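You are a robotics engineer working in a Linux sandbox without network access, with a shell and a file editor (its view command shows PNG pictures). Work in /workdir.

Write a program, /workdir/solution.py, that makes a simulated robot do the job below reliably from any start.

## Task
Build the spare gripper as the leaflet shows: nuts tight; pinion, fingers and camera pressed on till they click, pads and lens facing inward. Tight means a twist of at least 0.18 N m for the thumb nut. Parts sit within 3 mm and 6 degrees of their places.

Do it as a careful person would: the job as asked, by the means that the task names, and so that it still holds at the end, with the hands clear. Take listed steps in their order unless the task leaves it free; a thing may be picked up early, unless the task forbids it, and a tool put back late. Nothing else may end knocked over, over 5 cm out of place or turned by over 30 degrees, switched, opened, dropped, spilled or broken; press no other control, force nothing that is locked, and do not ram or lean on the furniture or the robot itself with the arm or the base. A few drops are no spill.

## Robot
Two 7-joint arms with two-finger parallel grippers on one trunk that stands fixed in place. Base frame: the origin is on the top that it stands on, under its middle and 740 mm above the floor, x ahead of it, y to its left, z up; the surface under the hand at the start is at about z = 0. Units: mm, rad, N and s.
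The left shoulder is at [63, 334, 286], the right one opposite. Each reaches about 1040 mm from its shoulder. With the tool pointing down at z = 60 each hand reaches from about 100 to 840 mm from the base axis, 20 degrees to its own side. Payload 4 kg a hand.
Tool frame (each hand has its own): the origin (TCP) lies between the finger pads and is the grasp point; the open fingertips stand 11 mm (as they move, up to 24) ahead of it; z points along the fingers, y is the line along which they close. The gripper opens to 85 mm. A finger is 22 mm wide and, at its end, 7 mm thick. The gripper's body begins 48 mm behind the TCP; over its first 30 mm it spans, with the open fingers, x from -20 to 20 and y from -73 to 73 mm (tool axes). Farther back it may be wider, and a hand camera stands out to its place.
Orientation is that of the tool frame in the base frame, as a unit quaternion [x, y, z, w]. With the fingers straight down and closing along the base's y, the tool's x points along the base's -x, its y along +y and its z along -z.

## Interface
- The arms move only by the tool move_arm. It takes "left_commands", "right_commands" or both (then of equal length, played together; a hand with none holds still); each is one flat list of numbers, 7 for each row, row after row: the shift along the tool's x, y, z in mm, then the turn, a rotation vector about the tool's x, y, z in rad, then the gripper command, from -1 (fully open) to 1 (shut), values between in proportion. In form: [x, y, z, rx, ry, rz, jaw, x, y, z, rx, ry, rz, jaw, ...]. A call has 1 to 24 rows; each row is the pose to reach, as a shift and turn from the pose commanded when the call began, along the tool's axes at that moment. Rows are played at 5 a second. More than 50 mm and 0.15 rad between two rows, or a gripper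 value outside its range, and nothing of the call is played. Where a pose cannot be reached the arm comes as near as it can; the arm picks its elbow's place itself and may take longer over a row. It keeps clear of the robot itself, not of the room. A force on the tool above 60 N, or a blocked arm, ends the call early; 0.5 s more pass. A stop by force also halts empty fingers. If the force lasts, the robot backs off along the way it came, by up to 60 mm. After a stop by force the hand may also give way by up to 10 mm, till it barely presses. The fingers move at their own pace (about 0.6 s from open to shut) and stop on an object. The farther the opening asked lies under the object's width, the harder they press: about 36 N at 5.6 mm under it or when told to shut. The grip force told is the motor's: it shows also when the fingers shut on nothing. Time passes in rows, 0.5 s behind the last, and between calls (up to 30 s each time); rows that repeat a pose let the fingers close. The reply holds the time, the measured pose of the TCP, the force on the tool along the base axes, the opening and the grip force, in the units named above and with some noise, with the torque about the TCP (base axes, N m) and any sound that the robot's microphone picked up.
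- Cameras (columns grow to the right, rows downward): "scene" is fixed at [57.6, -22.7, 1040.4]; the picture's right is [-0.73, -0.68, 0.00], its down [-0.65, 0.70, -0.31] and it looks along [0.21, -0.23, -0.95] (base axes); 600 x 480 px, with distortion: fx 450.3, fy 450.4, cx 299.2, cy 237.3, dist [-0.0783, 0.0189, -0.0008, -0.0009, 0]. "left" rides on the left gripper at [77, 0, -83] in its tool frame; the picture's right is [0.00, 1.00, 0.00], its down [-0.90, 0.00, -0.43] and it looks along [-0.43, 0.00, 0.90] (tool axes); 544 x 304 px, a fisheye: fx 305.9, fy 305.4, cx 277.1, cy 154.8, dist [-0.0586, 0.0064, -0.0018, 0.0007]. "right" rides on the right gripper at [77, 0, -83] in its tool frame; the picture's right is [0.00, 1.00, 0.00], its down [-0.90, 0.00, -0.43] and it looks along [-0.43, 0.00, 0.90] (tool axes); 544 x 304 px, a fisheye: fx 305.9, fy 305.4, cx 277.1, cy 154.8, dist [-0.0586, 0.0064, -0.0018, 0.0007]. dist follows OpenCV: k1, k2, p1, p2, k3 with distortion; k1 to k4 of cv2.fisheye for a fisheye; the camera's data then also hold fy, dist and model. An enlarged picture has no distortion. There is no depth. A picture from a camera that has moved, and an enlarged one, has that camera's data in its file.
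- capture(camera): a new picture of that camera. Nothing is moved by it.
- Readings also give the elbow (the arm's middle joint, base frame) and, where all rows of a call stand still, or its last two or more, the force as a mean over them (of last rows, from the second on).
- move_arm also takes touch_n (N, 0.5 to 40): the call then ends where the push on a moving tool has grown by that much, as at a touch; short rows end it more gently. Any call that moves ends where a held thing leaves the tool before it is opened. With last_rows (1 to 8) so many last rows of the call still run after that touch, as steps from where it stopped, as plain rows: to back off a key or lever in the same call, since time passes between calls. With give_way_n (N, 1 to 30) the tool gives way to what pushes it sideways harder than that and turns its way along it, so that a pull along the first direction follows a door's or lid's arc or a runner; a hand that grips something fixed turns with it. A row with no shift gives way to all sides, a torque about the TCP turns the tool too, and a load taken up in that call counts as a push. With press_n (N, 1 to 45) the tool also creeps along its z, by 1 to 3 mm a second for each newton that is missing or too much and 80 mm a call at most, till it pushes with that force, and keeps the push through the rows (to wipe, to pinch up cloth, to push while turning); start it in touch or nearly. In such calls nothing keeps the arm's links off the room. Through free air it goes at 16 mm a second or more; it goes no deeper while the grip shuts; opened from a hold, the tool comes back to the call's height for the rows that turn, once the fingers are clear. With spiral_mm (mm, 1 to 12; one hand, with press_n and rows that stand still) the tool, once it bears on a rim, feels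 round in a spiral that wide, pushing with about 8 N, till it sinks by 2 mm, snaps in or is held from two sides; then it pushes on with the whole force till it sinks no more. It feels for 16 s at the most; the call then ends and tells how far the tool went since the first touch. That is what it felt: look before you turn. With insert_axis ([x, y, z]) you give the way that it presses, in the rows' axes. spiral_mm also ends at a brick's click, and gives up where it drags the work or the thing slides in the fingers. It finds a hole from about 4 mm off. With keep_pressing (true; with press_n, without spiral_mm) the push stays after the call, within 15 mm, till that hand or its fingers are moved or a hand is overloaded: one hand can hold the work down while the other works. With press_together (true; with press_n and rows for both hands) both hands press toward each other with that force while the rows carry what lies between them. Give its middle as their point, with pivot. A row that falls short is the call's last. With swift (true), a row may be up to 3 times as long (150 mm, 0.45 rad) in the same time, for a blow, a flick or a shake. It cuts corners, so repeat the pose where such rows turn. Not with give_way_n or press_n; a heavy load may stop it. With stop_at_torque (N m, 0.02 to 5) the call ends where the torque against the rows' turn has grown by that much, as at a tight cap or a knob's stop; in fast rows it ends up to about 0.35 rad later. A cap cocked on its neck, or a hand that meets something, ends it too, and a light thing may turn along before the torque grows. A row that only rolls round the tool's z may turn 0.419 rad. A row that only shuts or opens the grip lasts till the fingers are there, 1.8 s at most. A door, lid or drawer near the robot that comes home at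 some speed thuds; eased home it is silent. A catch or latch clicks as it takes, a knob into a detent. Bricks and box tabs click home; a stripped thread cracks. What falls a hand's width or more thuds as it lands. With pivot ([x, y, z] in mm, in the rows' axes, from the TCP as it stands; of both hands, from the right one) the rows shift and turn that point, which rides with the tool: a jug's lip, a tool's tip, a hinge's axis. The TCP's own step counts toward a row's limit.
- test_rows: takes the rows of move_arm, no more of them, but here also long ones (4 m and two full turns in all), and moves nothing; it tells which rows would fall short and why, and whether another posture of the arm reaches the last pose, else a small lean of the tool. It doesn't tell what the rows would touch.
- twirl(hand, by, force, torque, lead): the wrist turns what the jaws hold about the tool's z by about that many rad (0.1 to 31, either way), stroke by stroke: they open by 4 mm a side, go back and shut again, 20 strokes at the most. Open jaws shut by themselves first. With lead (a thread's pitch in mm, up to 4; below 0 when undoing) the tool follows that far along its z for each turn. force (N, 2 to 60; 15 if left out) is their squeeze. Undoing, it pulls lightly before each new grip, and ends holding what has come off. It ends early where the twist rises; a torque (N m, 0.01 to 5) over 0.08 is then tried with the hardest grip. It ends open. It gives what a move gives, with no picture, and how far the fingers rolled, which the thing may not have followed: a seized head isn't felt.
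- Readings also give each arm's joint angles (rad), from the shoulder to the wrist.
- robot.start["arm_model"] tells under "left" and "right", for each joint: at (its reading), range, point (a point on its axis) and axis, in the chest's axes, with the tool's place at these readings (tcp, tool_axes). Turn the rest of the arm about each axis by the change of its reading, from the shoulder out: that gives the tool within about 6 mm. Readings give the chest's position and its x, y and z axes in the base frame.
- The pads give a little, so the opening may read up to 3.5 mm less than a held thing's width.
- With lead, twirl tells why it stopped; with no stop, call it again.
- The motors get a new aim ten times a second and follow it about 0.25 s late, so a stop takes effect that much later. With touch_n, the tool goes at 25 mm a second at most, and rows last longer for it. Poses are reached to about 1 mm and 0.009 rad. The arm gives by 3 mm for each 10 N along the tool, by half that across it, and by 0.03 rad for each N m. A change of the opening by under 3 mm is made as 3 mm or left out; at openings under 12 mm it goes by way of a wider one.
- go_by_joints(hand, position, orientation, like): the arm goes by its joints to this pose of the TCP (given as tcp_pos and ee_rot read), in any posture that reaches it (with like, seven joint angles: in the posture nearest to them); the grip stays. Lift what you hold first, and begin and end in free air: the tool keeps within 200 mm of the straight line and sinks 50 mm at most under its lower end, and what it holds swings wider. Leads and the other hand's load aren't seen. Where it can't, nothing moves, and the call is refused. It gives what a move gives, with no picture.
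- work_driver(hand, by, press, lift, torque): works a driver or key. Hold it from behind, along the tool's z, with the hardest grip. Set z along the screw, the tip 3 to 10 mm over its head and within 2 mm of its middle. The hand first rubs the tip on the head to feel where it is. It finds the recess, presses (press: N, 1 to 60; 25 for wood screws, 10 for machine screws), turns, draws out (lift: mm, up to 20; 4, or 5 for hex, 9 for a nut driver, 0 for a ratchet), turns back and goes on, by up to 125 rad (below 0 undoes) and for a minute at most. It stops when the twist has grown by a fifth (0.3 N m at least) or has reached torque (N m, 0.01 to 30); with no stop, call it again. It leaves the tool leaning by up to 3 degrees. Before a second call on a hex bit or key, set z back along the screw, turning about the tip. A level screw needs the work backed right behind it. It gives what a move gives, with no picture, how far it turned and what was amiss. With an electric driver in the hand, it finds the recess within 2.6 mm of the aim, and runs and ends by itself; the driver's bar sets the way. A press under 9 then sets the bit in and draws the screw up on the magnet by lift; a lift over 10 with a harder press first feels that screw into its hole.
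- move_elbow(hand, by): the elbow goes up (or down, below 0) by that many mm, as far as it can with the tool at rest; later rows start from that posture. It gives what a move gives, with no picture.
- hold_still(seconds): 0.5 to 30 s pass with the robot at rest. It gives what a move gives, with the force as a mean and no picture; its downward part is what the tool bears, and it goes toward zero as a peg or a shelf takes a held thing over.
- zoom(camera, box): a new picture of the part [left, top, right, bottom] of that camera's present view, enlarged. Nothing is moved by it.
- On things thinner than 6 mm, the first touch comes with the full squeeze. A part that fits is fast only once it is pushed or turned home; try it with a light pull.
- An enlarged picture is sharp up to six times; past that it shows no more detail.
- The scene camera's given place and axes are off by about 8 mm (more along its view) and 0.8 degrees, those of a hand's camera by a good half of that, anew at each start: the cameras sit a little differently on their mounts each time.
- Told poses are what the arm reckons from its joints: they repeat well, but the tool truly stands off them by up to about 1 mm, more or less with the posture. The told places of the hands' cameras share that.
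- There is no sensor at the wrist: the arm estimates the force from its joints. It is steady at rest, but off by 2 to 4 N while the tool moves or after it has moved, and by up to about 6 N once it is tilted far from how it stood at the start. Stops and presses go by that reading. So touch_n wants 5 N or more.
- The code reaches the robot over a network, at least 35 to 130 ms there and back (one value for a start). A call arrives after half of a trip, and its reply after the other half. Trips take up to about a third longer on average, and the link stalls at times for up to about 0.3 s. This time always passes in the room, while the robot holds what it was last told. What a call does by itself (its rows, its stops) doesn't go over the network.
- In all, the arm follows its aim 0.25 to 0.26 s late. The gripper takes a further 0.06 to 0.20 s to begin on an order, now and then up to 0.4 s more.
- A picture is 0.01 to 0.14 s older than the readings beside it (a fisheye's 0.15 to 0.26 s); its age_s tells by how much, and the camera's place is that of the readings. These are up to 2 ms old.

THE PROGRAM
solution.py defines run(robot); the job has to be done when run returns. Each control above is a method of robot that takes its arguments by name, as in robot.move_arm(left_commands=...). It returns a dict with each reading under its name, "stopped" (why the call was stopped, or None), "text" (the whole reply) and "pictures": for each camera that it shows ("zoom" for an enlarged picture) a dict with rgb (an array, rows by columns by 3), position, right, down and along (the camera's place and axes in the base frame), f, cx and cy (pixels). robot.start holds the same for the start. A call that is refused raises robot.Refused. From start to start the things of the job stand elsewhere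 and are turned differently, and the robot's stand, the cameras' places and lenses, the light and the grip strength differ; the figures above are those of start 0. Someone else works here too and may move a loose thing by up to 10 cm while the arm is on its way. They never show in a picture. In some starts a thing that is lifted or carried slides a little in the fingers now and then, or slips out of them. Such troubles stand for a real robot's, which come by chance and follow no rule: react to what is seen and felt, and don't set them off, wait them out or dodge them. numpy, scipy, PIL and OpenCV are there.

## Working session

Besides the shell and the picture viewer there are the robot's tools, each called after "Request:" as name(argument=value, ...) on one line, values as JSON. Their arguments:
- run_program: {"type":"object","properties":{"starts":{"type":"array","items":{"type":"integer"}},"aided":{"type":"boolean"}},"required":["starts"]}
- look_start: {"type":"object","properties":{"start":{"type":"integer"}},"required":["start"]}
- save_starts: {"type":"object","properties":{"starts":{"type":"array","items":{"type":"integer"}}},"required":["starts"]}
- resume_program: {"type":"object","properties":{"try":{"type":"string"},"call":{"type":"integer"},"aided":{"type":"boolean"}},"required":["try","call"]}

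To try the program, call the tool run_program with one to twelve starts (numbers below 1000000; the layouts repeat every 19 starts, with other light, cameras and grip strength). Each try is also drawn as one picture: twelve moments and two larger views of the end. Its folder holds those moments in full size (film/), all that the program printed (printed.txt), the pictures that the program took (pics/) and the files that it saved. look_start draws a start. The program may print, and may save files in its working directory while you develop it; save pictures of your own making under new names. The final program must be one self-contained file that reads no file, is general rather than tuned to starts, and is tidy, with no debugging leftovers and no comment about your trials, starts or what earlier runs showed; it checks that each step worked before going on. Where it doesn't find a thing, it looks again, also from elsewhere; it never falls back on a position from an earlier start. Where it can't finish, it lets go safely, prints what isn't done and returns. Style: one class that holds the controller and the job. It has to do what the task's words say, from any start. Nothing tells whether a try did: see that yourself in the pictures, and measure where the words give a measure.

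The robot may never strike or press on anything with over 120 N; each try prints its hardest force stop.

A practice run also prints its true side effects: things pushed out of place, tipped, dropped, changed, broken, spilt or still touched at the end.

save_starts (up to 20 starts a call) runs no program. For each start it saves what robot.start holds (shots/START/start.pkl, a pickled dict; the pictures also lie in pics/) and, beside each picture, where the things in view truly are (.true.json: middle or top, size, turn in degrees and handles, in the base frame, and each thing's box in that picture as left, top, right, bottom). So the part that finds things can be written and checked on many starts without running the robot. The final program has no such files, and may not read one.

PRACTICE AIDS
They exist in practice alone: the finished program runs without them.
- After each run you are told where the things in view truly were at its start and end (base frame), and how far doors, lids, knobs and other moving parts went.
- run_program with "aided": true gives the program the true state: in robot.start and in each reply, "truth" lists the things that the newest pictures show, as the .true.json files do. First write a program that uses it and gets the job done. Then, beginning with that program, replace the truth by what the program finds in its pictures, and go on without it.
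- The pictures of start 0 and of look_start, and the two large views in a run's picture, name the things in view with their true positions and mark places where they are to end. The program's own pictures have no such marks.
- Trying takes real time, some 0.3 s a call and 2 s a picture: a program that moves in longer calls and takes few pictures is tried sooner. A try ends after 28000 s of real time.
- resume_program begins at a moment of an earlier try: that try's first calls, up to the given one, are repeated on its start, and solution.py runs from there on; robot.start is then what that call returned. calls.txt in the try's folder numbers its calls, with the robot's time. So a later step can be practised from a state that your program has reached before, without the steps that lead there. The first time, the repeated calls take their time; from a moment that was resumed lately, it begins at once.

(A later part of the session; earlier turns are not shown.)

```bash
cd /workdir && head -c 29000 src/e_job.py
```

```text
# ---------------------------------------------------------------- grips

@lru_cache(maxsize=None)
def grips(name):
    """The ways to hold a kind of part: the tool's pose in the part's frame, the width, and a cost."""
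    part, found = Record(form=KINDS[name].form, T=np.eye(4)), []
    for order, place in enumerate(KINDS[name].holds):
        for (rank, depth), pitch in itertools.product(enumerate(place.depths), np.arange(-180, 180, 7.5)):
            for side in (np.eye(4), HALF):
                T = place.T @ turn(Y, pitch) @ shift(z=depth - tip(place.width)) @ side
                if apart(hand_shape(place.width + 4), T, [part]) > 0.5:
                    found.append(Record(T=T, width=place.width, cost=0.3 * order + 0.4 * rank))
    return found


def lean(T):
    """Degrees by which a tool leans from pointing straight down."""
    return float(np.degrees(np.arccos(np.clip(-T[2, 2], -1, 1))))


def upward(T):
    """The direction nearest to straight up in which open jaws slide off what stands between them."""
    return unit(Z - T[2, 1] * T[:3, 1])


def lean_cost(T, weight):
    return weight * lean(T) * (1 + lean(T) / 50)


def among(thing, things):
    return any(thing is other for other in things)


HANDS = ("left", "right")
OTHER = {"left": "right", "right": "left"}
LOW_THINGS = Record(form=shape([(box(-1200, 1200, -1200, 1200, -50, 36), "unknown")]), T=np.eye(4))
OPEN = 85.0
MARGIN = 14.0
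MOST_LEAN = 62.0
TIGHT_TORQUE = 0.35
ATTEMPTS = 8
FAIR_SHARE = 0.64
LOOSE = 3.0
TAKE_SPREAD, SPREAD = 12, 7
TAKE_WEIGHT, PUT_WEIGHT, PUT_WEIGHTS, REGRIP_COST = 0.02, 0.045, {"nut": 0.08, "pinion": 0.06}, 2.5
LOOKS = ((0, 0), (-25, 0), (20, 0), (-50, 0), (-10, 28), (-10, -28))


class GripperBuilder:
    """Controls both arms and builds the gripper. A step that goes wrong raises RuntimeError and is tried anew."""

    def __init__(self, robot):
        self.robot = robot
        self.now = dict(robot.start)
        chest = pose(self.now["chest position"], np.array(self.now["chest axes"]).T)
        self.arms = {hand: make_arm(self.now["arm_model"][hand], chest) for hand in HANDS}
        self.aim = {hand: self.tool(hand) for hand in HANDS}
        self.opening = dict.fromkeys(HANDS, OPEN)
        self.lenses = {hand: make_view(self.now["pictures"][hand]) for hand in HANDS}
        self.mount = dict.fromkeys(HANDS, CAMERA_PLACE)
        self.table = {hand: bluest(self.lenses[hand]) for hand in HANDS}
        self.stand = [Record(form=form, T=np.eye(4)) for form in MAST]
        self.stand += [Record(form=PEDESTAL, T=shift(*arm.shoulder[:2])) for arm in self.arms.values()]
        self.bounds = []
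        self.fixed = []
        self.parts = []
        self.housing = None
        self.site = None
        self.rest = {}
        self.hand = "right"
        self.load = None
        self.lost_at = np.zeros(3)
        self.placed = {}
        self.begun = None
        self.misfits = 0
        self.failed = []
        self.shunned = []
        self.clicked = False
        self.troubled = False
        self.chance = np.random.default_rng(0)

    # ------------------------------------------------------------ readings and plain moves

    def call(self, control, **arguments):
        try:
            reply = getattr(self.robot, control)(**arguments)
        except self.robot.Refused as refusal:
            raise RuntimeError(f"{control} was refused: {refusal}") from None
        self.now.update(reply)
        for sound in re.findall(r"snap|click|pop", "".join(re.findall(r"heard:.*", reply["text"]))):
            self.clicked = sound != "pop"
        return reply

    def tool(self, hand=None):
        hand = hand or self.hand
        return pose(self.now[hand + "_tcp_pos"], Rotation.from_quat(self.now[hand + "_ee_rot"]).as_matrix())

    def joints(self, hand=None):
        return np.array(self.now[(hand or self.hand) + "_joint angles"])

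    def width(self):
        return self.now[self.hand + "_width"]

    def rows(self, poses):
        """The rows that lead the working hand through poses."""
        back, jaw = inverse(self.aim[self.hand]), 1 - 2 * self.opening[self.hand] / OPEN
        return {self.hand + "_commands": [float(v) for T in poses for v in (*twist_of(back @ T), jaw)]}

    def play(self, poses, **options):
        """Plays poses as one call; tells whether the hand came to the last one."""
        reply = self.call("move_arm", **self.rows(poses), **options)
        far, turned = gap(self.tool(), poses[-1])
        followed = not reply["stopped"] and "press_n" not in options and far < 6 and turned < 8
        self.aim[self.hand] = poses[-1] if followed else self.tool()
        return followed and far < 2.5 and turned < 1.5

    def line(self, goal, step):
        """Poses along the straight line to a goal."""
        start = self.aim[self.hand]
        whole = twist_of(inverse(start) @ goal)
        count = int(max(np.linalg.norm(whole[:3]) / step, np.linalg.norm(whole[3:]) / 0.12)) + 1
        return [start @ twist(whole * k / count) for k in range(1, count + 1)]

    def glide(self, goal, step=25.0, **options):
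        """Moves the tool straight to a pose; tells whether it came there."""
        poses = self.line(goal, step)
        return all(self.play(poses[k:k + 24], **options) for k in range(0, len(poses), 24))

    def set_jaws(self, opening):
        self.opening[self.hand] = float(np.clip(opening, 0, OPEN))
        self.call("move_arm", **self.rows([self.aim[self.hand]]))

    # ------------------------------------------------------------ keeping clear

    def things(self, *without):
        """All that stands on the bench, as far as it is known."""
        skipped = without + ((self.load.part,) if self.load else ())
        return [thing for thing in self.bounds + self.fixed + self.parts if not among(thing, skipped)]

    def room(self, hand, q, things, load=None, whole=True):
        """For rows of joint angles, the narrowest gap round the arm; only with `whole` is the hand held off things."""
        arm, other = self.arms[hand], OTHER[hand]
        things = things + [LOW_THINGS] if whole else things
        centres, radii = ball_centres(arm, q), arm.radii
        if load:
            carried = apply(inverse(load.grip), load.part.kind.balls)
            T = tool_poses(arm, q)
            centres = np.concatenate([centres, carried @ T[:, :3, :3].transpose(0, 2, 1) + T[:, None, :3, 3]], 1)
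            radii = np.r_[radii, np.full(len(carried), load.part.kind.ball_radius)]
        gaps = np.full(centres.shape[:2], 80.0)
        for group, part in ((things, slice(0, None if whole else len(ARM_BALLS))), (self.stand[:-2], slice(None)),
                            (self.stand[-2:], slice(3, None if whole else len(ARM_BALLS) + 6))):
            for thing in group:
                gaps[:, part] = np.minimum(gaps[:, part], clearance(thing.form, thing.T, centres[:, part], 110)
                                           - radii[part] + (0 if whole or group is things else 8))
        others = ball_centres(self.arms[other], self.rest.get(other, self.joints(other))[None])[0]
        between = np.linalg.norm(centres[:, :, None] - others, axis=3) - radii[:, None] - arm.radii - 15
        own = np.linalg.norm(centres[:, 9:, None] - centres[:, None, :2], axis=3) - radii[9:, None] - radii[:2]
        return np.minimum(gaps.min(1), np.minimum(between.min((1, 2)), own.min((1, 2))))

    def route(self, hand, goal):
        """Postures through which an arm goes to a goal on straight lines of its joints."""
        arm, start, things = self.arms[hand], self.joints(hand), self.things()
        load = self.load if hand == self.hand else None
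        need = min(MARGIN, self.room(hand, np.array([start, goal]), things, load).min() - 2)

        def free(a, b):
            q = np.linspace(a, b, 3 + int(np.abs(b - a) @ [18, 18, 14, 14, 9, 9, 3]))
            return all(self.room(hand, q[k::4], things, load).min() > need for k in range(min(4, len(q))))

        if free(start, goal):
            return [goal]
        trees = [[start]], [[goal]]
        for spread in (0.2, 0.35, 0.5, 0.8, 0.3, 1.2, 0.6, 0.9, 1.5):
            shares = np.clip(self.chance.uniform(-0.2, 1.2, (150, 1)), 0, 1)
            vias = start + (goal - start) * shares + spread * self.chance.normal(size=(150, 7))
            vias = vias[(leeway(arm, vias) > 0).all(1) & (vias[:, 3] > 0.4)]
            vias = vias[(self.room(hand, vias, things, load) > 2 * MARGIN) & (tool_poses(arm, vias)[:, 2, 2] < 0)]
            for via in sorted(vias, key=lambda v: np.linalg.norm(v - start) + np.linalg.norm(v - goal))[:25]:
                paths = [next((path for path in tree[:1] + sorted(tree[1:], key=lambda p: np.linalg.norm(p[-1] - via))[:2]
                               if free(path[-1], via)), None) for tree in trees]
                if all(paths):
                    return paths[0][1:] + [via] + paths[1][::-1]
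                for tree, path in zip(trees, paths):
                    tree += [path + [via]] if path else []
        raise RuntimeError(f"no free way for the {hand} arm")

    def swing(self, hand, goal, T=None):
        """Turns an arm's joints to a posture, in pieces where the tool would stray far from the straight line."""
        start, arm = self.joints(hand), self.arms[hand]
        poses = tool_poses(arm, np.linspace(start, goal, 13))
        track, T = poses[:, :3, 3], poses[-1] if T is None else T
        stray = np.linalg.norm(track - np.linspace(track[0], track[-1], 13), axis=1).max()
        if stray < 130 and track[:, 2].min() > track[[0, -1], 2].min() - 30:
            try:
                reply = self.call("go_by_joints", hand=hand, position=T[:3, 3].tolist(), like=goal.tolist(),
                                  orientation=Rotation.from_matrix(T[:3, :3]).as_quat().tolist())
            except RuntimeError:
                if np.abs(goal - start).max() > 0.45:
                    reply = None
                elif self.glide(T):
                    return
                else:
                    raise
            if reply:
                arrived = not reply["stopped"] and gap(self.tool(hand), T)[0] < 3
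                self.aim[hand] = T if arrived else self.tool(hand)
                if not arrived:
                    raise RuntimeError(f"the {hand} arm was stopped on its way: {reply['stopped']}")
                return
        self.swing(hand, (start + goal) / 2)
        self.swing(hand, goal, T)

    def travel(self, hand, goal, T=None):
        """Takes an arm to a posture round all that is known, after the other arm has gone to its rest."""
        other = OTHER[hand]
        if other in self.rest and np.abs(self.joints(other) - self.rest[other]).max() > 0.3:
            rests, self.rest = self.rest, {}
            try:
                self.travel(other, rests[other])
            finally:
                self.rest = rests
        self.hand = hand
        self.shunned.append(goal)
        for via in self.route(hand, goal)[:-1]:
            self.swing(hand, via)
        self.swing(hand, goal, T)
        self.shunned.pop()

    def effort(self, hand, q):
        """What it costs to take an arm to each of these postures."""
        turning = np.abs(q - self.joints(hand)) * [1, 1, 1, 1, 1, 1, 0.5]
        shunned = sum(5 * (np.abs(q - other).max(1) < 0.7) for other in self.shunned)
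        return strain(self.arms[hand], q) + 0.4 * turning.max(1) + 1.5 * (hand != self.hand) + shunned

    def choose_rests(self):
        """Picks a posture for each idle arm, high and turned away from the work."""
        rests = {}
        for hand, arm in self.arms.items():
            spots = [shift(*arm.shoulder[:2], 420) @ turn(Z, azimuth) @ shift(x=reach) @ OVER
                     for azimuth in range(-150, 151, 15) for reach in (210, 300)]
            q = np.concatenate([postures(arm, T) for T in spots])
            centres = ball_centres(arm, q)[..., :2]
            off_work = np.linalg.norm(centres - self.housing.T[:2, 3], axis=2)[:, 4:].min(1)
            off_other = np.linalg.norm(centres - self.arms[OTHER[hand]].shoulder[:2], axis=2).min(1)
            cost = strain(arm, q) - np.minimum(off_work, 520) / 80 - np.minimum(off_other, 620) / 80
            rests[hand] = q[np.where(self.room(hand, q, self.things()) > 40, cost, np.inf).argmin()]
        self.rest = rests

    # ------------------------------------------------------------ pictures

    def shoot(self, points=None, border=6.0):
        """A picture of the working hand's camera, enlarged round points if they are given."""
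        hand, lens = self.hand, self.lenses[self.hand]
        if points is None:
            picture = self.call("capture", camera=hand)["pictures"][hand]
        else:
            lens.T = self.tool() @ self.mount[hand]
            pixels = np.clip(project(lens, points), 0, lens.size)
            half = np.clip(np.ptp(pixels, axis=0).max() / 2 + border, 46, lens.size[1] / 2)
            centre = np.clip((pixels.min(0) + pixels.max(0)) / 2, half, lens.size - half)
            corners = np.r_[centre - half, centre + half].round().tolist()
            picture = self.call("zoom", camera=hand, box=corners)["pictures"]["zoom"]
        view = make_view(picture)
        view.tool = pose(self.tool()[:3, 3], view.told[:3, :3] @ CAMERA_TURN.T)
        view.T = view.tool @ self.mount[hand]
        view.hand, view.width, view.joints = hand, self.width(), {h: self.joints(h) for h in HANDS}
        view.blinds = [(hand_shape(round(self.width())), view.tool)]
        return view

    def sight_pads(self):
        """Pictures of the hand's own pads at several openings, each with the pad's pose in the tool's frame."""
        sights = []
        for opening, groups in ((25, [(0, 1)]), (55, [(0, 1)]), (OPEN, [(0,), (1,)])):
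            self.set_jaws(opening)
            self.settle()
            pad = shape(pad_solids(self.width()))
            for group in groups:
                sides = [(np.eye(4), HALF)[k] for k in group]
                tips = [apply(side, pad.corners[pad.corners[:, 2] > 0]) for side in sides]
                view = self.shoot(apply(self.tool(), np.concatenate(tips)), 40)
                sights += [Record(**{**vars(view), "blinds": [], "pad": side @ shift(y=view.width / 2, z=tip(view.width))})
                           for side in sides]
        return sights

    def calibrate(self, hand):
        """Finds the camera's true place on the hand; where that is in doubt, also against another background."""
        self.hand = hand
        mount, share = fit_mount(self.sight_pads())
        for _ in range(2):
            if share < FAIR_SHARE:
                self.glide(shift(z=25) @ self.aim[hand] @ turn(Z, -50 * np.sign(self.joints()[6])))
                mount, share = max((mount, share), fit_mount(self.sight_pads()), key=lambda fit: fit[1])
        self.mount[hand] = mount
        return share

    def go_look(self, points, distance, earlier=(), without=()):
        """Takes a hand to where its camera has a free view of points, from another side than the earlier views."""
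        target, things, choices = points.mean(0), self.things(), []
        blinds = self.blinds(*without)
        for yaw, (pitch, roll) in itertools.product(range(0, 360, 30), LOOKS):
            R = turn(Z, yaw) @ turn(Y, pitch) @ turn(X, roll) @ OVER
            for far in (distance, 1.5 * distance):
                T = shift(*target) @ R @ shift(*-apply(CAMERA_PLACE, [0, -0.04 * far, far]))
                eye = T @ CAMERA_PLACE
                alike = max([1 - angle(eye[:3, 2], target - view.T[:3, 3]) / 50 for view in earlier] + [0])
                choices.append((12 * alike + 2 * (far > distance) + abs(angle(eye[:3, 2], -Z) - 30) / 25, T))
        best = Record(cost=np.inf)
        for cost, T in sorted(choices, key=lambda choice: choice[0]):
            if cost > best.cost:
                break
            cost += 12 * hidden(Record(T=T @ CAMERA_PLACE), points, blinds).mean()
            for hand in [self.hand] if self.load else HANDS:
                q = postures(self.arms[hand], T)
                q = q[cost + self.effort(hand, q) < best.cost]
                q = q[self.room(hand, q, things, self.load) > MARGIN + 6] if len(q) else q
                if len(q):
                    costs = cost + self.effort(hand, q)
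                    best = Record(cost=costs.min(), hand=hand, q=q[costs.argmin()], T=T)
        if best.cost == np.inf:
            raise RuntimeError("no place to look from")
        self.travel(best.hand, best.q, best.T)

    def blinds(self, *without):
        """The shapes and poses of all that may hide something from a camera."""
        return [(thing.form, thing.T) for thing in self.things(*without, *self.bounds) + self.stand]

    # ------------------------------------------------------------ planning a grip

    def hand_room(self, T, width, things):
        near = [thing for thing in things + self.stand if clearance(thing.form, thing.T, T[None, :3, 3], 0)[0] < 280]
        return apart(hand_shape(round(width)), T, near)

    def access(self, hand, T, width, spread, things, load=None):
        """How a hand comes down to a tool pose: the pose it hovers at, its postures there and their costs; or None."""
        arm, up = self.arms[hand], upward(T)
        low = postures(arm, T)
        if not len(low):
            return None
        narrowest = self.hand_room(T, width, things)
        for height in (0, 12, 30, 55):
            narrowest = min(narrowest, self.hand_room(shift(*height * up) @ T, width + spread, things) + 0.5)
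            if narrowest < 1:
                return None
        low = low[self.room(hand, low, things, whole=False) > 8]
        extra = 0.3 * max(4 - narrowest, 0) + sum(4 * (h == hand) * max(1 - np.dot(gap(T, P), (1 / 60, 1 / 40)), 0)
                                                  for h, P in self.failed)
        for height in (55, 75, 100, 130) if len(low) else ():
            hover = shift(*height * up) @ T
            q = postures(arm, hover)
            if not len(q):
                break
            change = np.abs(q[:, None] - low).max(2)
            costs = np.where(change < 0.35 + height / 120, strain(arm, low) + change, np.inf).min(1)
            good = (costs < np.inf) & (self.room(hand, q, things, load) > MARGIN + 2)
            if good.any():
                costs = (costs + strain(arm, q))[good] / 2 + extra
                return Record(hand=hand, T=T, hover=hover, q=q[good], costs=costs, cost=costs.min())
        return None

    def ways(self, hand, part, grip, place, spread, weight):
        """All ways down for a hand that grips a part at a pose, one for each like turn of the part."""
        found, things = [], self.things(part)
        for same in part.kind.alike:
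            T = place @ same @ grip.T
            way = lean(T) < MOST_LEAN and self.access(hand, T, grip.width, spread, things, Record(part=part, grip=grip.T))
            if way:
                found.append(Record(**vars(way), same=same, total=way.cost + lean_cost(T, weight)))
        return found

    def transfer(self, part, source, target, weight, known, limit=np.inf):
        """The cheapest way under a limit for one hand to take a part from one pose to another, or None."""
        def ends(hand, number, place, spread, weight):
            key = (hand, number, place.tobytes(), spread)
            if key not in known:
                known[key] = self.ways(hand, part, choices[number], place, spread, weight)
            return known[key]

        def least_leans(place):
            ups = (place @ np.array(part.kind.alike))[:, 2, :3]
            return np.degrees(np.arccos(np.clip(-ups @ np.array([g.T[:3, 2] for g in choices]).T, -1, 1))).min(0)

        choices, best = grips(part.kind.name), None
        leans = np.array([least_leans(source), least_leans(target)])
        bounds = [g.cost for g in choices] + [TAKE_WEIGHT, weight] @ (leans * (1 + leans / 50))
        for number in np.argsort(bounds):
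            if bounds[number] + 0.9 > limit:
                break
            for hand in HANDS if leans[:, number].max() < MOST_LEAN else ():
                takes = ends(hand, number, source, TAKE_SPREAD, TAKE_WEIGHT)
                for take, put in itertools.product(takes, ends(hand, number, target, SPREAD, weight) if takes else ()):
                    turned = angle(take.T[:3, 0], put.T[:3, 0]) / 150
                    cost = choices[number].cost + take.total + put.total + turned + 0.7 * (hand != self.hand)
                    if cost < limit:
                        limit, best = cost, Record(cost=cost, grip=choices[number], take=take, put=put, target=target)
        return best

    def free_spots(self, part):
        """Level places with room to set a part down, spread over the work area, the handiest first."""
        x, y = np.mgrid[-320:400:20, -240:220:20].reshape(2, -1)
        on_mat = inset(MAT, x, y)
        spots = apply(self.housing.T, np.c_[x, y, np.where(on_mat > 0, MAT_TOP, 0)])
        room = np.min([clearance(thing.form, thing.T, spots + [0, 0, 7], 150) for thing in self.things(part) + self.stand
                       if thing.form.high[2] > MAT_TOP], 0) - part.form.radius
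        reach = np.array([np.linalg.norm(spots - arm.shoulder * [1, 1, 0], axis=1) for arm in self.arms.values()])
        cost = np.abs(reach - 430).min(0) / 100 + np.hypot(x, y) / 200 - np.minimum(room, 70) / 25
        cost += sum(3 * (np.linalg.norm(spots - T[:3, 3], axis=1) < 70) for _, T in self.failed)
        chosen = []
        for k in np.argsort(cost):
            if room[k] > 25 and abs(on_mat[k]) > part.form.radius + 4:
                if all(np.linalg.norm(spots[k] - other) > 110 for other in chosen):
                    chosen.append(spots[k])
        return chosen[:6]

    def plan(self, part, target):
        """How to take a part next: straight to its target, or to a free spot where it can be gripped better."""
        known, weight = {}, PUT_WEIGHTS.get(part.kind.name, PUT_WEIGHT)
        best = self.transfer(part, part.T, target, weight, known)
        limit = best.cost - REGRIP_COST - 3 * part.regrips if best else np.inf
        spots = self.free_spots(part) if limit > 2 else []
        for spot, yaw in itertools.product(spots, range(0, 360 // min(len(part.kind.alike), 4), 45)):
            between = shift(*spot) @ turn(Z, heading(target) + yaw)
            first = self.transfer(part, part.T, between, TAKE_WEIGHT, known, limit - 1)
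            second = first and self.transfer(part, between, target, weight, known, limit - first.cost)
            if second:
                best, limit = first, first.cost + second.cost - 0.3
        for rest in [] if best else sorted(rests(part.kind.name), key=lambda T: -T[2, 2]):
            if rest[2, 2] > part.T[2, 2] + 0.2 or part.regrips < 2:
                for spot, yaw in itertools.product(spots[:3], range(0, 360, 45)):
                    best = best or self.transfer(part, part.T, shift(*spot) @ turn(Z, yaw) @ rest, TAKE_WEIGHT, known)
        if not best:
            raise RuntimeError(f"no way to grip the {part.kind.name}")
        return best

    def hover(self, way):
        """Goes to where a way down begins, and makes sure that the arm can follow it."""
        self.failed.append((way.hand, way.T))
        q = way.q[(way.costs + self.effort(way.hand, way.q) - strain(self.arms[way.hand], way.q)).argmin()]
        self.travel(way.hand, q, way.hover)
        if not self.reachable(self.line(way.T, 25)):
            raise RuntimeError("the arm cannot follow the way down")

    def reachable(self, poses):
        return not any("fall short" in key for key in self.call("test_rows", **self.rows(poses)))
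```

```bash
cd /workdir && cat src/ef_look.py
```

```text
    # ------------------------------------------------------------ finding the bench and the parts

    def settle(self):
        self.call("hold_still", seconds=0.5)

    def refine(self, thing, T, views, slack, schedule):
        """A thing's pose as pictures show it, with the share of its edges that they bear out."""
        blinds = self.blinds(thing)
        if self.load:
            blinds.append((self.load.part.form, self.tool() @ inverse(self.load.grip)))
        return fit_pose(thing.kind.look if hasattr(thing, "kind") else thing.form, T, views, slack, schedule, blinds)

    def inspect(self, points, distance, without, views=(), count=2):
        """Adds pictures of some points, each from another side."""
        views = list(views)
        for _ in range(count):
            self.go_look(points, distance, views, without)
            self.settle()
            views.append(self.shoot(points, 25))
        return views

    def lay_out(self, frame, keep_out):
        """Takes the bench to stand round a pose of the housing, with a space that the arms keep out of."""
        self.housing, self.site = Record(form=HOUSING, T=frame), frame
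        self.bounds = [Record(form=form, T=frame) for form in BOUNDS + [shape([(keep_out, "unknown")])]]
        self.fixed = [self.housing] + [Record(form=form, T=frame) for form in FITTINGS + [RAILS]]

    def find_kit(self):
        """Finds the housing and the leaflet, at first from high above all that stands on the bench."""
        views = [make_view(picture) for picture in self.robot.start["pictures"].values()]
        close, everywhere = [], box(-1200, 600, -400, 600, 0, 265)
        for _ in range(5):
            self.lay_out(find_bench(views + close), everywhere)
            self.choose_rests()
            self.go_look(apply(self.site, HOUSING.corners), 430, close, (self.housing,))
            self.settle()
            close.append(self.shoot())
            fit = find_housing(close[-1], self.site, self.blinds(self.housing))
            if fit.share > 0.68:
                break
        else:
            raise RuntimeError("the housing was not found")
        self.lay_out(fit.T, box(-360, 380, 210, 560, 0, 270))
        views = []
        for _ in range(3):
            self.go_look(apply(self.site, slab(-150, 150, 250, 330, 0)), 430, views)
            self.settle()
            views.append(self.shoot())
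            leaflet = find_leaflet(close + views, self.site)
            if leaflet.share > 0.62 and leaflet.length > 900:
                self.bounds.pop()
                self.fixed.append(Record(form=ROUND_LEAFLET, T=leaflet.T))
                break
        views = self.inspect(apply(self.site, HOUSING.corners), 300, (self.housing,))
        self.site = self.housing.T = self.refine(self.housing, self.site, views, [3, 3, 2, 0.1, 0.1, 2], (4, 3, 2, 1, 0.6)).T
        self.choose_rests()

    def lay_flat(self, view, without=()):
        """Masks all known things in a picture and takes the table's tone from the rest; gives its top view."""
        limbs = [(LIMB, shift(*centre)) for hand, q in view.joints.items()
                 for centre in ball_centres(self.arms[hand], q[None])[0, :7 if hand == view.hand else None]]
        blinds = [(form, T) for form, T in self.blinds(*without) if form is not RAILS]
        view.mask, view.table = shadow_mask(view, view.blinds + limbs + blinds), self.table[view.hand]
        eye, ray = view.T[:3, 3], view.T[:3, :3] @ np.r_[(view.size / 2 - view.centre) / view.f, 1]
        centre, half = apply(inverse(self.site), eye - ray * eye[2] / ray[2]), min(eye[2] * 300 / view.f[0], 320)
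        view.table = self.table[view.hand] = table_tone(top_view(view, self.site, centre, half, 4), view.table)
        return top_view(view, self.site, centre, half, 2)

    def identify(self, kinds, views, near, spread, without=()):
        """Fits of these kinds of part to what pictures show about a point, the likeliest first."""
        fits = []
        for view in views:
            self.lay_flat(view, without)
        for kind in kinds:
            for floor in kind.floors:
                found = recognise(kind, views, self.site, np.r_[near[:2], floor], spread, self.blinds(*without))
                fits += [Record(**vars(fit), kind=kind) for fit in found]
        return sorted(fits, key=merit, reverse=True)

    def loose(self, kind):
        return [part for part in self.parts if part.kind is kind and not among(part, self.placed.values())]

    def lacking(self, kinds):
        """Whether fewer parts of one of these kinds are known than the leaflet needs."""
        return any(sum(part.kind is kind for part in self.parts) < sum(step.kind is kind for step in STEPS) for kind in kinds)

    def forget(self, part):
        self.parts = [other for other in self.parts if other is not part]
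        self.lost_at = apply(part.T, part.form.middle)

    def spot_parts(self, view):
        """Adds the parts that a wide picture shows and that aren't known yet; gives the points that it has shown."""
        tried = []
        while True:
            top = self.lay_flat(view)
            patches = [patch for patch in blobs(top, 2) if self.lacking(patch.kinds)
                       and all(np.linalg.norm(patch.points.mean(0) - centre) > 12 for centre in tried)]
            if not patches:
                return top.points[ndimage.minimum_filter(within(view, project(view, top.points)), 15) & top.known]
            patch = max(patches, key=lambda patch: len(patch.points))
            tried.append(patch.points.mean(0))
            close = self.shoot(patch.points, 20)
            near = tried[-1] + (view.T[:3, 3] - tried[-1]) * 12 / view.T[2, 3]
            spread = 15 + np.linalg.norm(patch.points - tried[-1], axis=1).max() / 2
            fits = self.identify(patch.kinds, [close], near, spread)
            if fits and fits[0].share > FAIR_SHARE + 0.06:
                self.parts.append(Record(kind=fits[0].kind, form=fits[0].kind.form, T=fits[0].T, regrips=0, tries=0))

    def survey(self, kinds, near):
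        """Looks over the bench, beginning near a point, till all parts of these kinds are known."""
        x, y = np.mgrid[-440:480:20, -320:380:20].reshape(2, -1)
        cells = apply(self.site, np.c_[x, y, np.full(len(x), 8)])
        cells = cells[np.min([clearance(thing.form, thing.T, cells, 20) for thing in self.fixed + self.stand], 0) > 10]
        around = np.linalg.norm(cells[:, None] - cells, axis=2) < 150
        looks, views = np.zeros(len(cells)), []
        while self.lacking(kinds) and len(views) < 20:
            patch = around[(around @ (np.exp(-np.linalg.norm(cells - near, axis=1) / 200) * 0.08 ** looks)).argmax()]
            self.go_look(cells[patch], 380, [view for view in views if within(view, project(view, cells[patch])).mean() > 0.6])
            self.settle()
            views.append(self.shoot())
            seen = cKDTree(self.spot_parts(views[-1])).query(cells)[0] < 8
            looks += np.maximum(seen, 0.4 * patch)

    def locate(self, step):
        """A loose part for a step, measured from two sides, or from more where its pose is in doubt."""
        for _ in range(4):
            if not self.loose(step.kind):
                self.survey([step.kind], self.lost_at)
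            if not self.loose(step.kind):
                self.parts = list(self.placed.values())
                break
            part = min(self.loose(step.kind), key=lambda part: part.tries)
            views, points = [], apply(part.T, part.form.corners)
            for count in (2, 1):
                views = self.inspect(points, 190 + part.form.radius, (part,), views, count)
                fits = self.identify([part.kind], views, points.mean(0), 25, (part,))
                fits.append(self.refine(part, part.T, views, [4, 4, 4, 6, 6, 6], (4, 3, 2, 1, 0.7, 0.4)))
                best, *others = distinct(part.kind, sorted(fits, key=merit, reverse=True), 20, 2)
                doubt = any(merit(fit) > 0.9 * merit(best) for fit in others)
                if best.share < 0.55 or best.share > FAIR_SHARE + 0.04 and not doubt:
                    break
            if best.share > FAIR_SHARE:
                part.T = best.T
                part.tries += 1
                return part
            self.forget(part)
        raise RuntimeError(f"no {step.kind.name} was found")
```

```bash
cd /workdir && cat src/f_work.py
```

```text
    # ------------------------------------------------------------ measuring

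    def sight_housing(self, views):
        """Takes the housing, with all that is fitted to it, to be where these pictures show it."""
        fit = self.refine(self.housing, self.site, views, [1, 1, 0.7, 0.1, 0.1, 0.3], (3, 2, 1, 0.7, 0.5))
        change = (fit.T if fit.share > 0.5 and gap(fit.T, self.site)[0] < 4 else self.site) @ inverse(self.housing.T)
        for thing in [self.housing, *self.placed.values()]:
            thing.T = change @ thing.T

    def measure_load(self):
        """Measures how the part lies between the jaws."""
        part, grip = self.load.part, self.load.grip
        view = self.shoot(apply(self.tool() @ inverse(grip), part.form.corners), 20)
        centre = shift(z=tip(view.width) - 8)
        spin = np.abs(grip[2, :3]) if len(part.kind.alike) > 4 else np.zeros(3)
        stiffness = 1 / np.r_[2.5, 0.2, 2.5, np.radians(np.maximum([0.5, 5, 0.5], 8 * spin))] ** 2

        def place(numbers, _):
            return view.tool @ centre @ twist(numbers) @ inverse(centre) @ inverse(grip), view.T

        def fit(x, z, pitch):
            start = [x, 0, z, 0, np.radians(pitch), 0]
            return fit_edges(part.kind.look, [view], place, start, stiffness, (3, 2, 1, 0.5, 0.3, 0.2))

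        numbers, share, _ = fit(0, 0, 0)
        if share < 0.72:
            slid = [fit(*start) for start in itertools.product((-4, 0, 4), (0, 4, 8), (-12, 0, 12))]
            numbers, share, _ = max(slid + [(numbers, share + 0.03, None)], key=lambda result: result[1])
        if share < 0.45:
            raise RuntimeError(f"the {part.kind.name} lies askew in the jaws")
        ray = unit(apply(inverse(grip), part.form.middle) - self.mount[self.hand][:3, 3])
        if np.linalg.norm(np.cross(numbers[:3], ray)) < 1 and abs(numbers[:3] @ ray) < 3:
            numbers[:3] -= 0.9 * ray * (numbers[:3] @ ray)
        self.load.grip = inverse(place(numbers, view)[0]) @ view.tool
        return view, numbers, share

    def seat_of(self, step):
        return (self.placed[step.on] if step.on else self.housing).T @ step.seat

    def sight_base(self, step):
        """Measures the fitted part that a step builds on, if the camera sees enough of it."""
        base = self.placed[step.on]
        top = base.form.corners[base.form.corners[:, 2] > base.form.high[2] - 12]
        tilt = 1.5 if base.kind is BRACKET else 0.02
        fit = self.refine(base, base.T, [self.shoot(apply(base.T, top), 25)], [1, 1, 0.02, tilt, tilt, 0.5], (2, 1, 0.5, 0.3))
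        if fit.share > 0.55:
            base.T = fit.T

    # ------------------------------------------------------------ taking and putting

    def take(self, part, plan):
        """Grips a part and lifts it."""
        self.hover(plan.take)
        self.set_jaws(plan.grip.width + TAKE_SPREAD)
        view = self.shoot(apply(part.T, part.form.corners), 20)
        fit = self.refine(part, part.T, [view], [1, 1, 0.15, 0.3, 0.3, 1], (3, 1.5, 0.8, 0.5, 0.3))
        if fit.share < 0.5:
            self.failed.pop()
            raise RuntimeError(f"the {part.kind.name} is not where it was")
        part.T = fit.T @ plan.take.same
        goal = part.T @ plan.grip.T
        if not (self.glide(shift(*min(part.form.high[2] + 8, 35) * upward(goal)) @ goal)
                and self.glide(goal, 5, touch_n=10)):
            raise RuntimeError(f"the hand met something on its way down to the {part.kind.name}")
        off = twist_of(inverse(goal) @ self.tool())[:3]
        self.set_jaws(0)
        if not -4 < self.width() - plan.grip.width < 2:
            raise RuntimeError(f"the jaws did not close on the {part.kind.name} as planned")
        self.load = Record(part=part, grip=plan.grip.T @ shift(off[0], 0, off[2]), width=self.width())
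        if not (self.glide(shift(*12 * upward(goal)) @ goal, 5, touch_n=18) and self.glide(plan.take.hover, 12)
                and self.holding()):
            raise RuntimeError(f"the {part.kind.name} did not come up with the hand")
        self.measure_load()
        self.failed.pop()

    def holding(self):
        return self.load is not None and abs(self.width() - self.load.width) < 2.5

    def let_go(self):
        self.load.part.T = self.tool() @ inverse(self.load.grip)
        width, self.load = self.width(), None
        self.set_jaws(width + 1 + SPREAD)

    def line_up(self, target):
        """The tool's pose that sets the part in the jaws on a target, and the way down to it."""
        part = self.load.part
        held = self.tool() @ inverse(self.load.grip)
        target = nearest_alike(part.kind, target, held)
        if len(part.kind.alike) > 4:
            target = target @ turn(Z, heading(inverse(target) @ held))
        way = self.access(self.hand, shift(z=1) @ target @ self.load.grip, self.load.width, SPREAD, self.things(),
                          self.load)
        if not way:
            raise RuntimeError(f"the {part.kind.name} has slid too far in the jaws")
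        return target @ self.load.grip

    def height_over(self, goal):
        return self.tool()[2, 3] - goal[2, 3]

    def press(self, force, seconds, **options):
        """Pushes straight down."""
        self.play([self.aim[self.hand]] * round(5 * seconds), press_n=force,
                  insert_axis=(-self.aim[self.hand][2, :3]).tolist(), **options)

    def lower(self, goal, entry):
        """Lowers the tool with care to a little under a pose, or till it touches."""
        if not self.glide(shift(z=entry + 4) @ goal, 15):
            raise RuntimeError("the hand met something on its way down")
        self.glide(shift(z=-2.5) @ goal, 4, touch_n=6)

    def set_down(self, way, target):
        """Stands the part in the jaws on the bench and leaves it there."""
        self.hover(way)
        self.settle()
        self.measure_load()
        goal = self.line_up(target)
        self.lower(goal, 4)
        if self.height_over(goal) > 4 or not self.holding():
            raise RuntimeError("the spot for setting down is not free")
        self.let_go()
        self.glide(way.hover)
        self.failed.pop()

    def insert(self, step, way):
        """Guides the part in the jaws into its seat, feeling for the opening if need be, and lets go."""
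        self.hover(way)
        allowed = 3.0 if step.button or step.thread else 2.0
        for _ in range(3):
            self.settle()
            self.measure_load()
            self.sight_housing([self.shoot()])
            if step.on:
                self.sight_base(step)
            goal = shift(z=step.thread) @ self.line_up(self.seat_of(step))
            self.lower(goal, step.entry)
            for options in ({}, {"spiral_mm": 2.5}):
                if self.height_over(goal) > allowed and self.holding():
                    self.press(8, 1.6, **options)
            if not self.holding():
                raise RuntimeError(f"the {step.kind.name} slipped out of the jaws")
            if self.height_over(goal) <= allowed:
                self.let_go()
                self.glide(shift(z=-step.thread) @ way.hover if step.thread else way.hover)
                self.failed.pop()
                return
            self.glide(shift(z=step.entry + 4) @ goal, 10)
            self.glide(way.hover)
        raise RuntimeError(f"the {step.kind.name} does not go in")

    def push(self, part, step):
        """Presses on a part with the shut fingertips, harder each time, till it clicks."""
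        top, things, found = apply(part.T, step.button or part.kind.top), self.things(), []
        top[2] += max(self.seat_of(step)[2, 3] - part.T[2, 3], 0)
        for pitch in (0, 10, 20, 30, 40):
            for hand, yaw, side in itertools.product(HANDS, range(0, 360, 30), (1, -1) if pitch else (0,)):
                T = shift(*top + 3 * Z) @ turn(Z, yaw) @ OVER @ turn(Y, side * pitch) @ shift(8 * side, 0, -tip(0))
                way = self.access(hand, T, 0, 0, things)
                if way:
                    found.append((pitch / 10 + (way.costs + self.effort(hand, way.q)).min(), way))
            if found and min(cost for cost, _ in found) < pitch / 10 + 2.5:
                break
        if not found:
            raise RuntimeError(f"no way to press on the {part.kind.name}")
        way = min(found, key=lambda pair: pair[0])[1]
        self.hover(way)
        self.set_jaws(0)
        self.lower(shift(z=-5) @ way.T, 5)
        for force in (22, 32, 44) if step.button else (12,):
            self.press(force, 1.2)
            if self.clicked:
                break
        self.glide(way.hover)
        self.set_jaws(OPEN)
        self.failed.pop()

    # ------------------------------------------------------------ nuts

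    def plan_strokes(self, nut, seat):
        """The way down to a nut from which the hand can turn it farthest, and that turn to either side."""
        things, best = self.things(nut), Record(cost=np.inf)
        for pitch, side, hand in itertools.product((0, 12, 18, 24, 30, 36), (1, -1), HANDS):
            if pitch / 12 > best.cost or side < 0 == pitch:
                continue
            depth = 6.5 - 7 * np.sin(np.radians(pitch))
            grip = shift(z=9) @ OVER @ turn(Y, side * pitch) @ shift(z=depth - tip(25))
            poses = [seat @ turn(Z, yaw) @ grip for yaw in range(0, 360, 15)]
            rings = [postures(self.arms[hand], T) for T in poses]
            rings = [q[self.room(hand, q, things, whole=False) > 15]
                     if len(q) and self.hand_room(T, 25 + SPREAD, things) > 0.5 else q[:0] for q, T in zip(rings, poses)]
            for k, T in enumerate(poses):
                way = len(rings[k]) and self.access(hand, T, 25, SPREAD, things)
                if way:
                    start = way.q[way.costs.argmin()]
                    way.q, way.costs = way.q[[way.costs.argmin()]], np.array([way.cost])
                    sweep = 15 * min(chain(start, [rings[(k + s * n) % 24] for n in range(7)]) - 1 for s in (1, -1))
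                    cost = pitch / 12 + 150 / max(sweep, 1e-3) + way.cost / 2 + 0.7 * (hand != self.hand)
                    if sweep >= 15 and cost < best.cost:
                        best = Record(cost=cost, way=way, sweep=min(sweep, 85))
        if best.cost == np.inf:
            raise RuntimeError("no room to turn the nut")
        return best.way, best.sweep

    def tighten(self, nut, step):
        """Runs a nut down its stud stroke by stroke, till it stands against the hardest grip twice running."""
        way, sweep = self.plan_strokes(nut, self.seat_of(step))
        before = self.housing.T
        self.hover(way)
        self.set_jaws(25 + SPREAD)
        self.sight_housing([self.shoot()])
        middle = shift(z=0.8) @ self.housing.T @ inverse(before) @ way.T
        axis = shift(*self.seat_of(step)[:3, 3])

        def arc(first, last):
            angles = np.linspace(first, last, 2 + int(abs(last - first) / 8))[1:]
            return [axis @ shift(z=a / 200) @ turn(Z, a) @ inverse(axis) @ middle for a in angles]

        if not (self.glide(shift(z=24) @ middle) and self.glide(middle, 5, touch_n=10)):
            raise RuntimeError("the hand met something on its way down to the nut")
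        while not (self.reachable(arc(0, sweep)) and self.reachable(arc(0, -sweep))):
            sweep -= 15
            if sweep < 15:
                raise RuntimeError("the arm cannot turn the nut")
        at, turned, stood = 0.0, 0.0, 0
        while stood < 2:
            if turned > 360 * (step.thread + 3):
                raise RuntimeError("the nut turns without getting tight")
            self.play(arc(at, sweep))
            self.set_jaws(0)
            if abs(self.width() - 25.5) > 2.5:
                raise RuntimeError("the nut is not between the jaws")
            at, widths = sweep, []
            for end in (20 - sweep, 10 - sweep, -sweep):
                stopped = not self.play(arc(at, end), stop_at_torque=TIGHT_TORQUE) and self.now["stopped"]
                at = heading(self.tool() @ inverse(middle))
                widths.append(self.width())
                if stopped:
                    break
            stood = stood + 1 if stopped or np.ptp(widths) > 0.55 else 0
            turned += sweep - at
            self.set_jaws(25 + SPREAD)
        self.play(arc(at, 0))
        self.glide(way.hover)
        self.failed.pop()

    # ------------------------------------------------------------ the job

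    def check(self, part, step):
        """Measures a part against its seat from two sides: how far its middle is off, or None if it isn't there."""
        self.set_jaws(OPEN)
        views, points = [], apply(self.seat_of(step), part.form.corners[part.form.corners[:, 2] > part.form.high[2] - 20])
        for _ in range(2):
            self.go_look(points, 250, views, (part,))
            self.settle()
            views.append(self.shoot(np.r_[points, apply(self.housing.T, HOUSING.corners)]))
        self.sight_housing(views)
        seat = nearest_alike(part.kind, self.seat_of(step), part.T)
        spins = (0, 1 / 3, 2 / 3) if len(part.kind.alike) > 4 else (0,)
        fit = max((self.refine(part, shift(z=height) @ seat @ turn(Z, spin * part.kind.period), views, [2, 2, 3, 2, 2, 4],
                               (3, 2, 1, 0.7, 0.5)) for height, spin in itertools.product((0, 3, 6), spins)), key=merit)
        if fit.share < 0.5:
            return None
        part.T = nearest_alike(part.kind, fit.T, self.seat_of(step))
        return apply(inverse(self.seat_of(step)) @ part.T, part.form.middle) - part.form.middle

    def fit_part(self, step):
        """Takes a part of the step's kind to its seat."""
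        while True:
            part = self.locate(step)
            plan = self.plan(part, shift(z=step.thread) @ self.seat_of(step))
            self.take(part, plan)
            if gap(plan.target, self.seat_of(step))[0] < 15:
                break
            part.regrips += 1
            self.set_down(plan.put, plan.target)
            if part.regrips > 5:
                raise RuntimeError(f"the {step.kind.name} cannot be gripped the right way")
        self.clicked = False
        self.insert(step, plan.put)
        return part

    def do(self, step):
        """Carries out a step of the leaflet, or goes on with it if its part already stands over its seat."""
        off = self.check(self.begun, step) if self.begun else None
        if off is None or np.linalg.norm(off[:2]) > 2.5:
            self.begun = None
            self.begun, off = self.fit_part(step), np.zeros(3)
        part = self.begun
        if step.thread:
            self.tighten(part, step)
        elif step.button and not self.clicked or off[2] > LOOSE:
            self.push(part, step)
        off = self.check(part, step)
        if off is None or np.linalg.norm(off[:2]) > 2.5 or abs(off[2]) > LOOSE:
            self.misfits += 1
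            if self.misfits % 2 == 0 and not (self.clicked or step.thread):
                self.begun = None
            raise RuntimeError(f"the {step.name} does not sit in its place")
        seat = self.seat_of(step)
        part.T = seat @ shift(*off[:2]) @ turn(Z, heading(inverse(seat) @ part.T))
        self.placed[step.name], self.begun, self.misfits = part, None, 0

    def back_off(self):
        """After a mishap: lifts the hand clear, and sets down what it still holds."""
        self.settle()
        self.aim[self.hand] = self.tool()
        if self.load and not self.holding():
            self.load.part.T, self.load = shift(*self.tool()[:2, 3], 0), None
        if not self.load:
            self.set_jaws(max(self.width() + SPREAD, 25))
        for _ in range(6):
            if self.room(self.hand, self.joints()[None], self.things(), self.load)[0] > MARGIN:
                break
            self.glide(shift(*25 * upward(self.tool())) @ self.aim[self.hand], 10)
        if self.load:
            part, grip = self.load.part, Record(T=self.load.grip, width=self.load.width)
            held = self.tool() @ inverse(grip.T)
            rest = max(rests(part.kind.name), key=lambda T: nearest_alike(part.kind, T, held)[2, :3] @ held[2, :3])
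            targets = [shift(*spot) @ turn(Z, yaw) @ rest for spot in self.free_spots(part) for yaw in range(0, 360, 45)]
            for drop in (0, 3, 7, 12):
                found = [(way, T) for T in shift(z=drop) @ np.reshape(targets, (-1, 4, 4))
                         for way in self.ways(self.hand, part, grip, T, SPREAD, TAKE_WEIGHT)]
                if found:
                    return self.set_down(*min(found, key=lambda pair: pair[0].total + self.effort(self.hand, pair[0].q).min()))
            raise RuntimeError(f"no place to set the {part.kind.name} down")

    def get_ready(self):
        """Measures both cameras, and finds the kit and its parts."""
        if not self.rest:
            for hand in HANDS:
                self.calibrate(hand)
        if not self.parts:
            self.find_kit()
        self.lost_at = self.site[:3, 3]
        self.survey(KINDS.values(), self.lost_at)

    def withdraw(self):
        for hand, q in self.rest.items():
            self.travel(hand, q)

    def attempt(self, name, action, *arguments):
        """Runs an action, anew after each mishap; tells whether it worked."""
        self.failed, self.shunned = [], []
        for _ in range(ATTEMPTS):
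            try:
                if self.troubled:
                    self.back_off()
                self.troubled = True
                action(*arguments)
                self.troubled = False
                return True
            except RuntimeError as trouble:
                self.report(f"{name}: {trouble}")
        return False

    def build(self):
        """Does the whole job, and takes the hands clear."""
        if self.attempt("getting ready", self.get_ready):
            all(self.attempt(step.name, self.do, step) for step in STEPS)
        self.attempt("clearing the hands", self.withdraw)
        left = [step.name for step in STEPS if step.name not in self.placed]
        self.report("Not done: " + ", ".join(left) if left else "The gripper is built.")

    def report(self, text):
        print(text)
```

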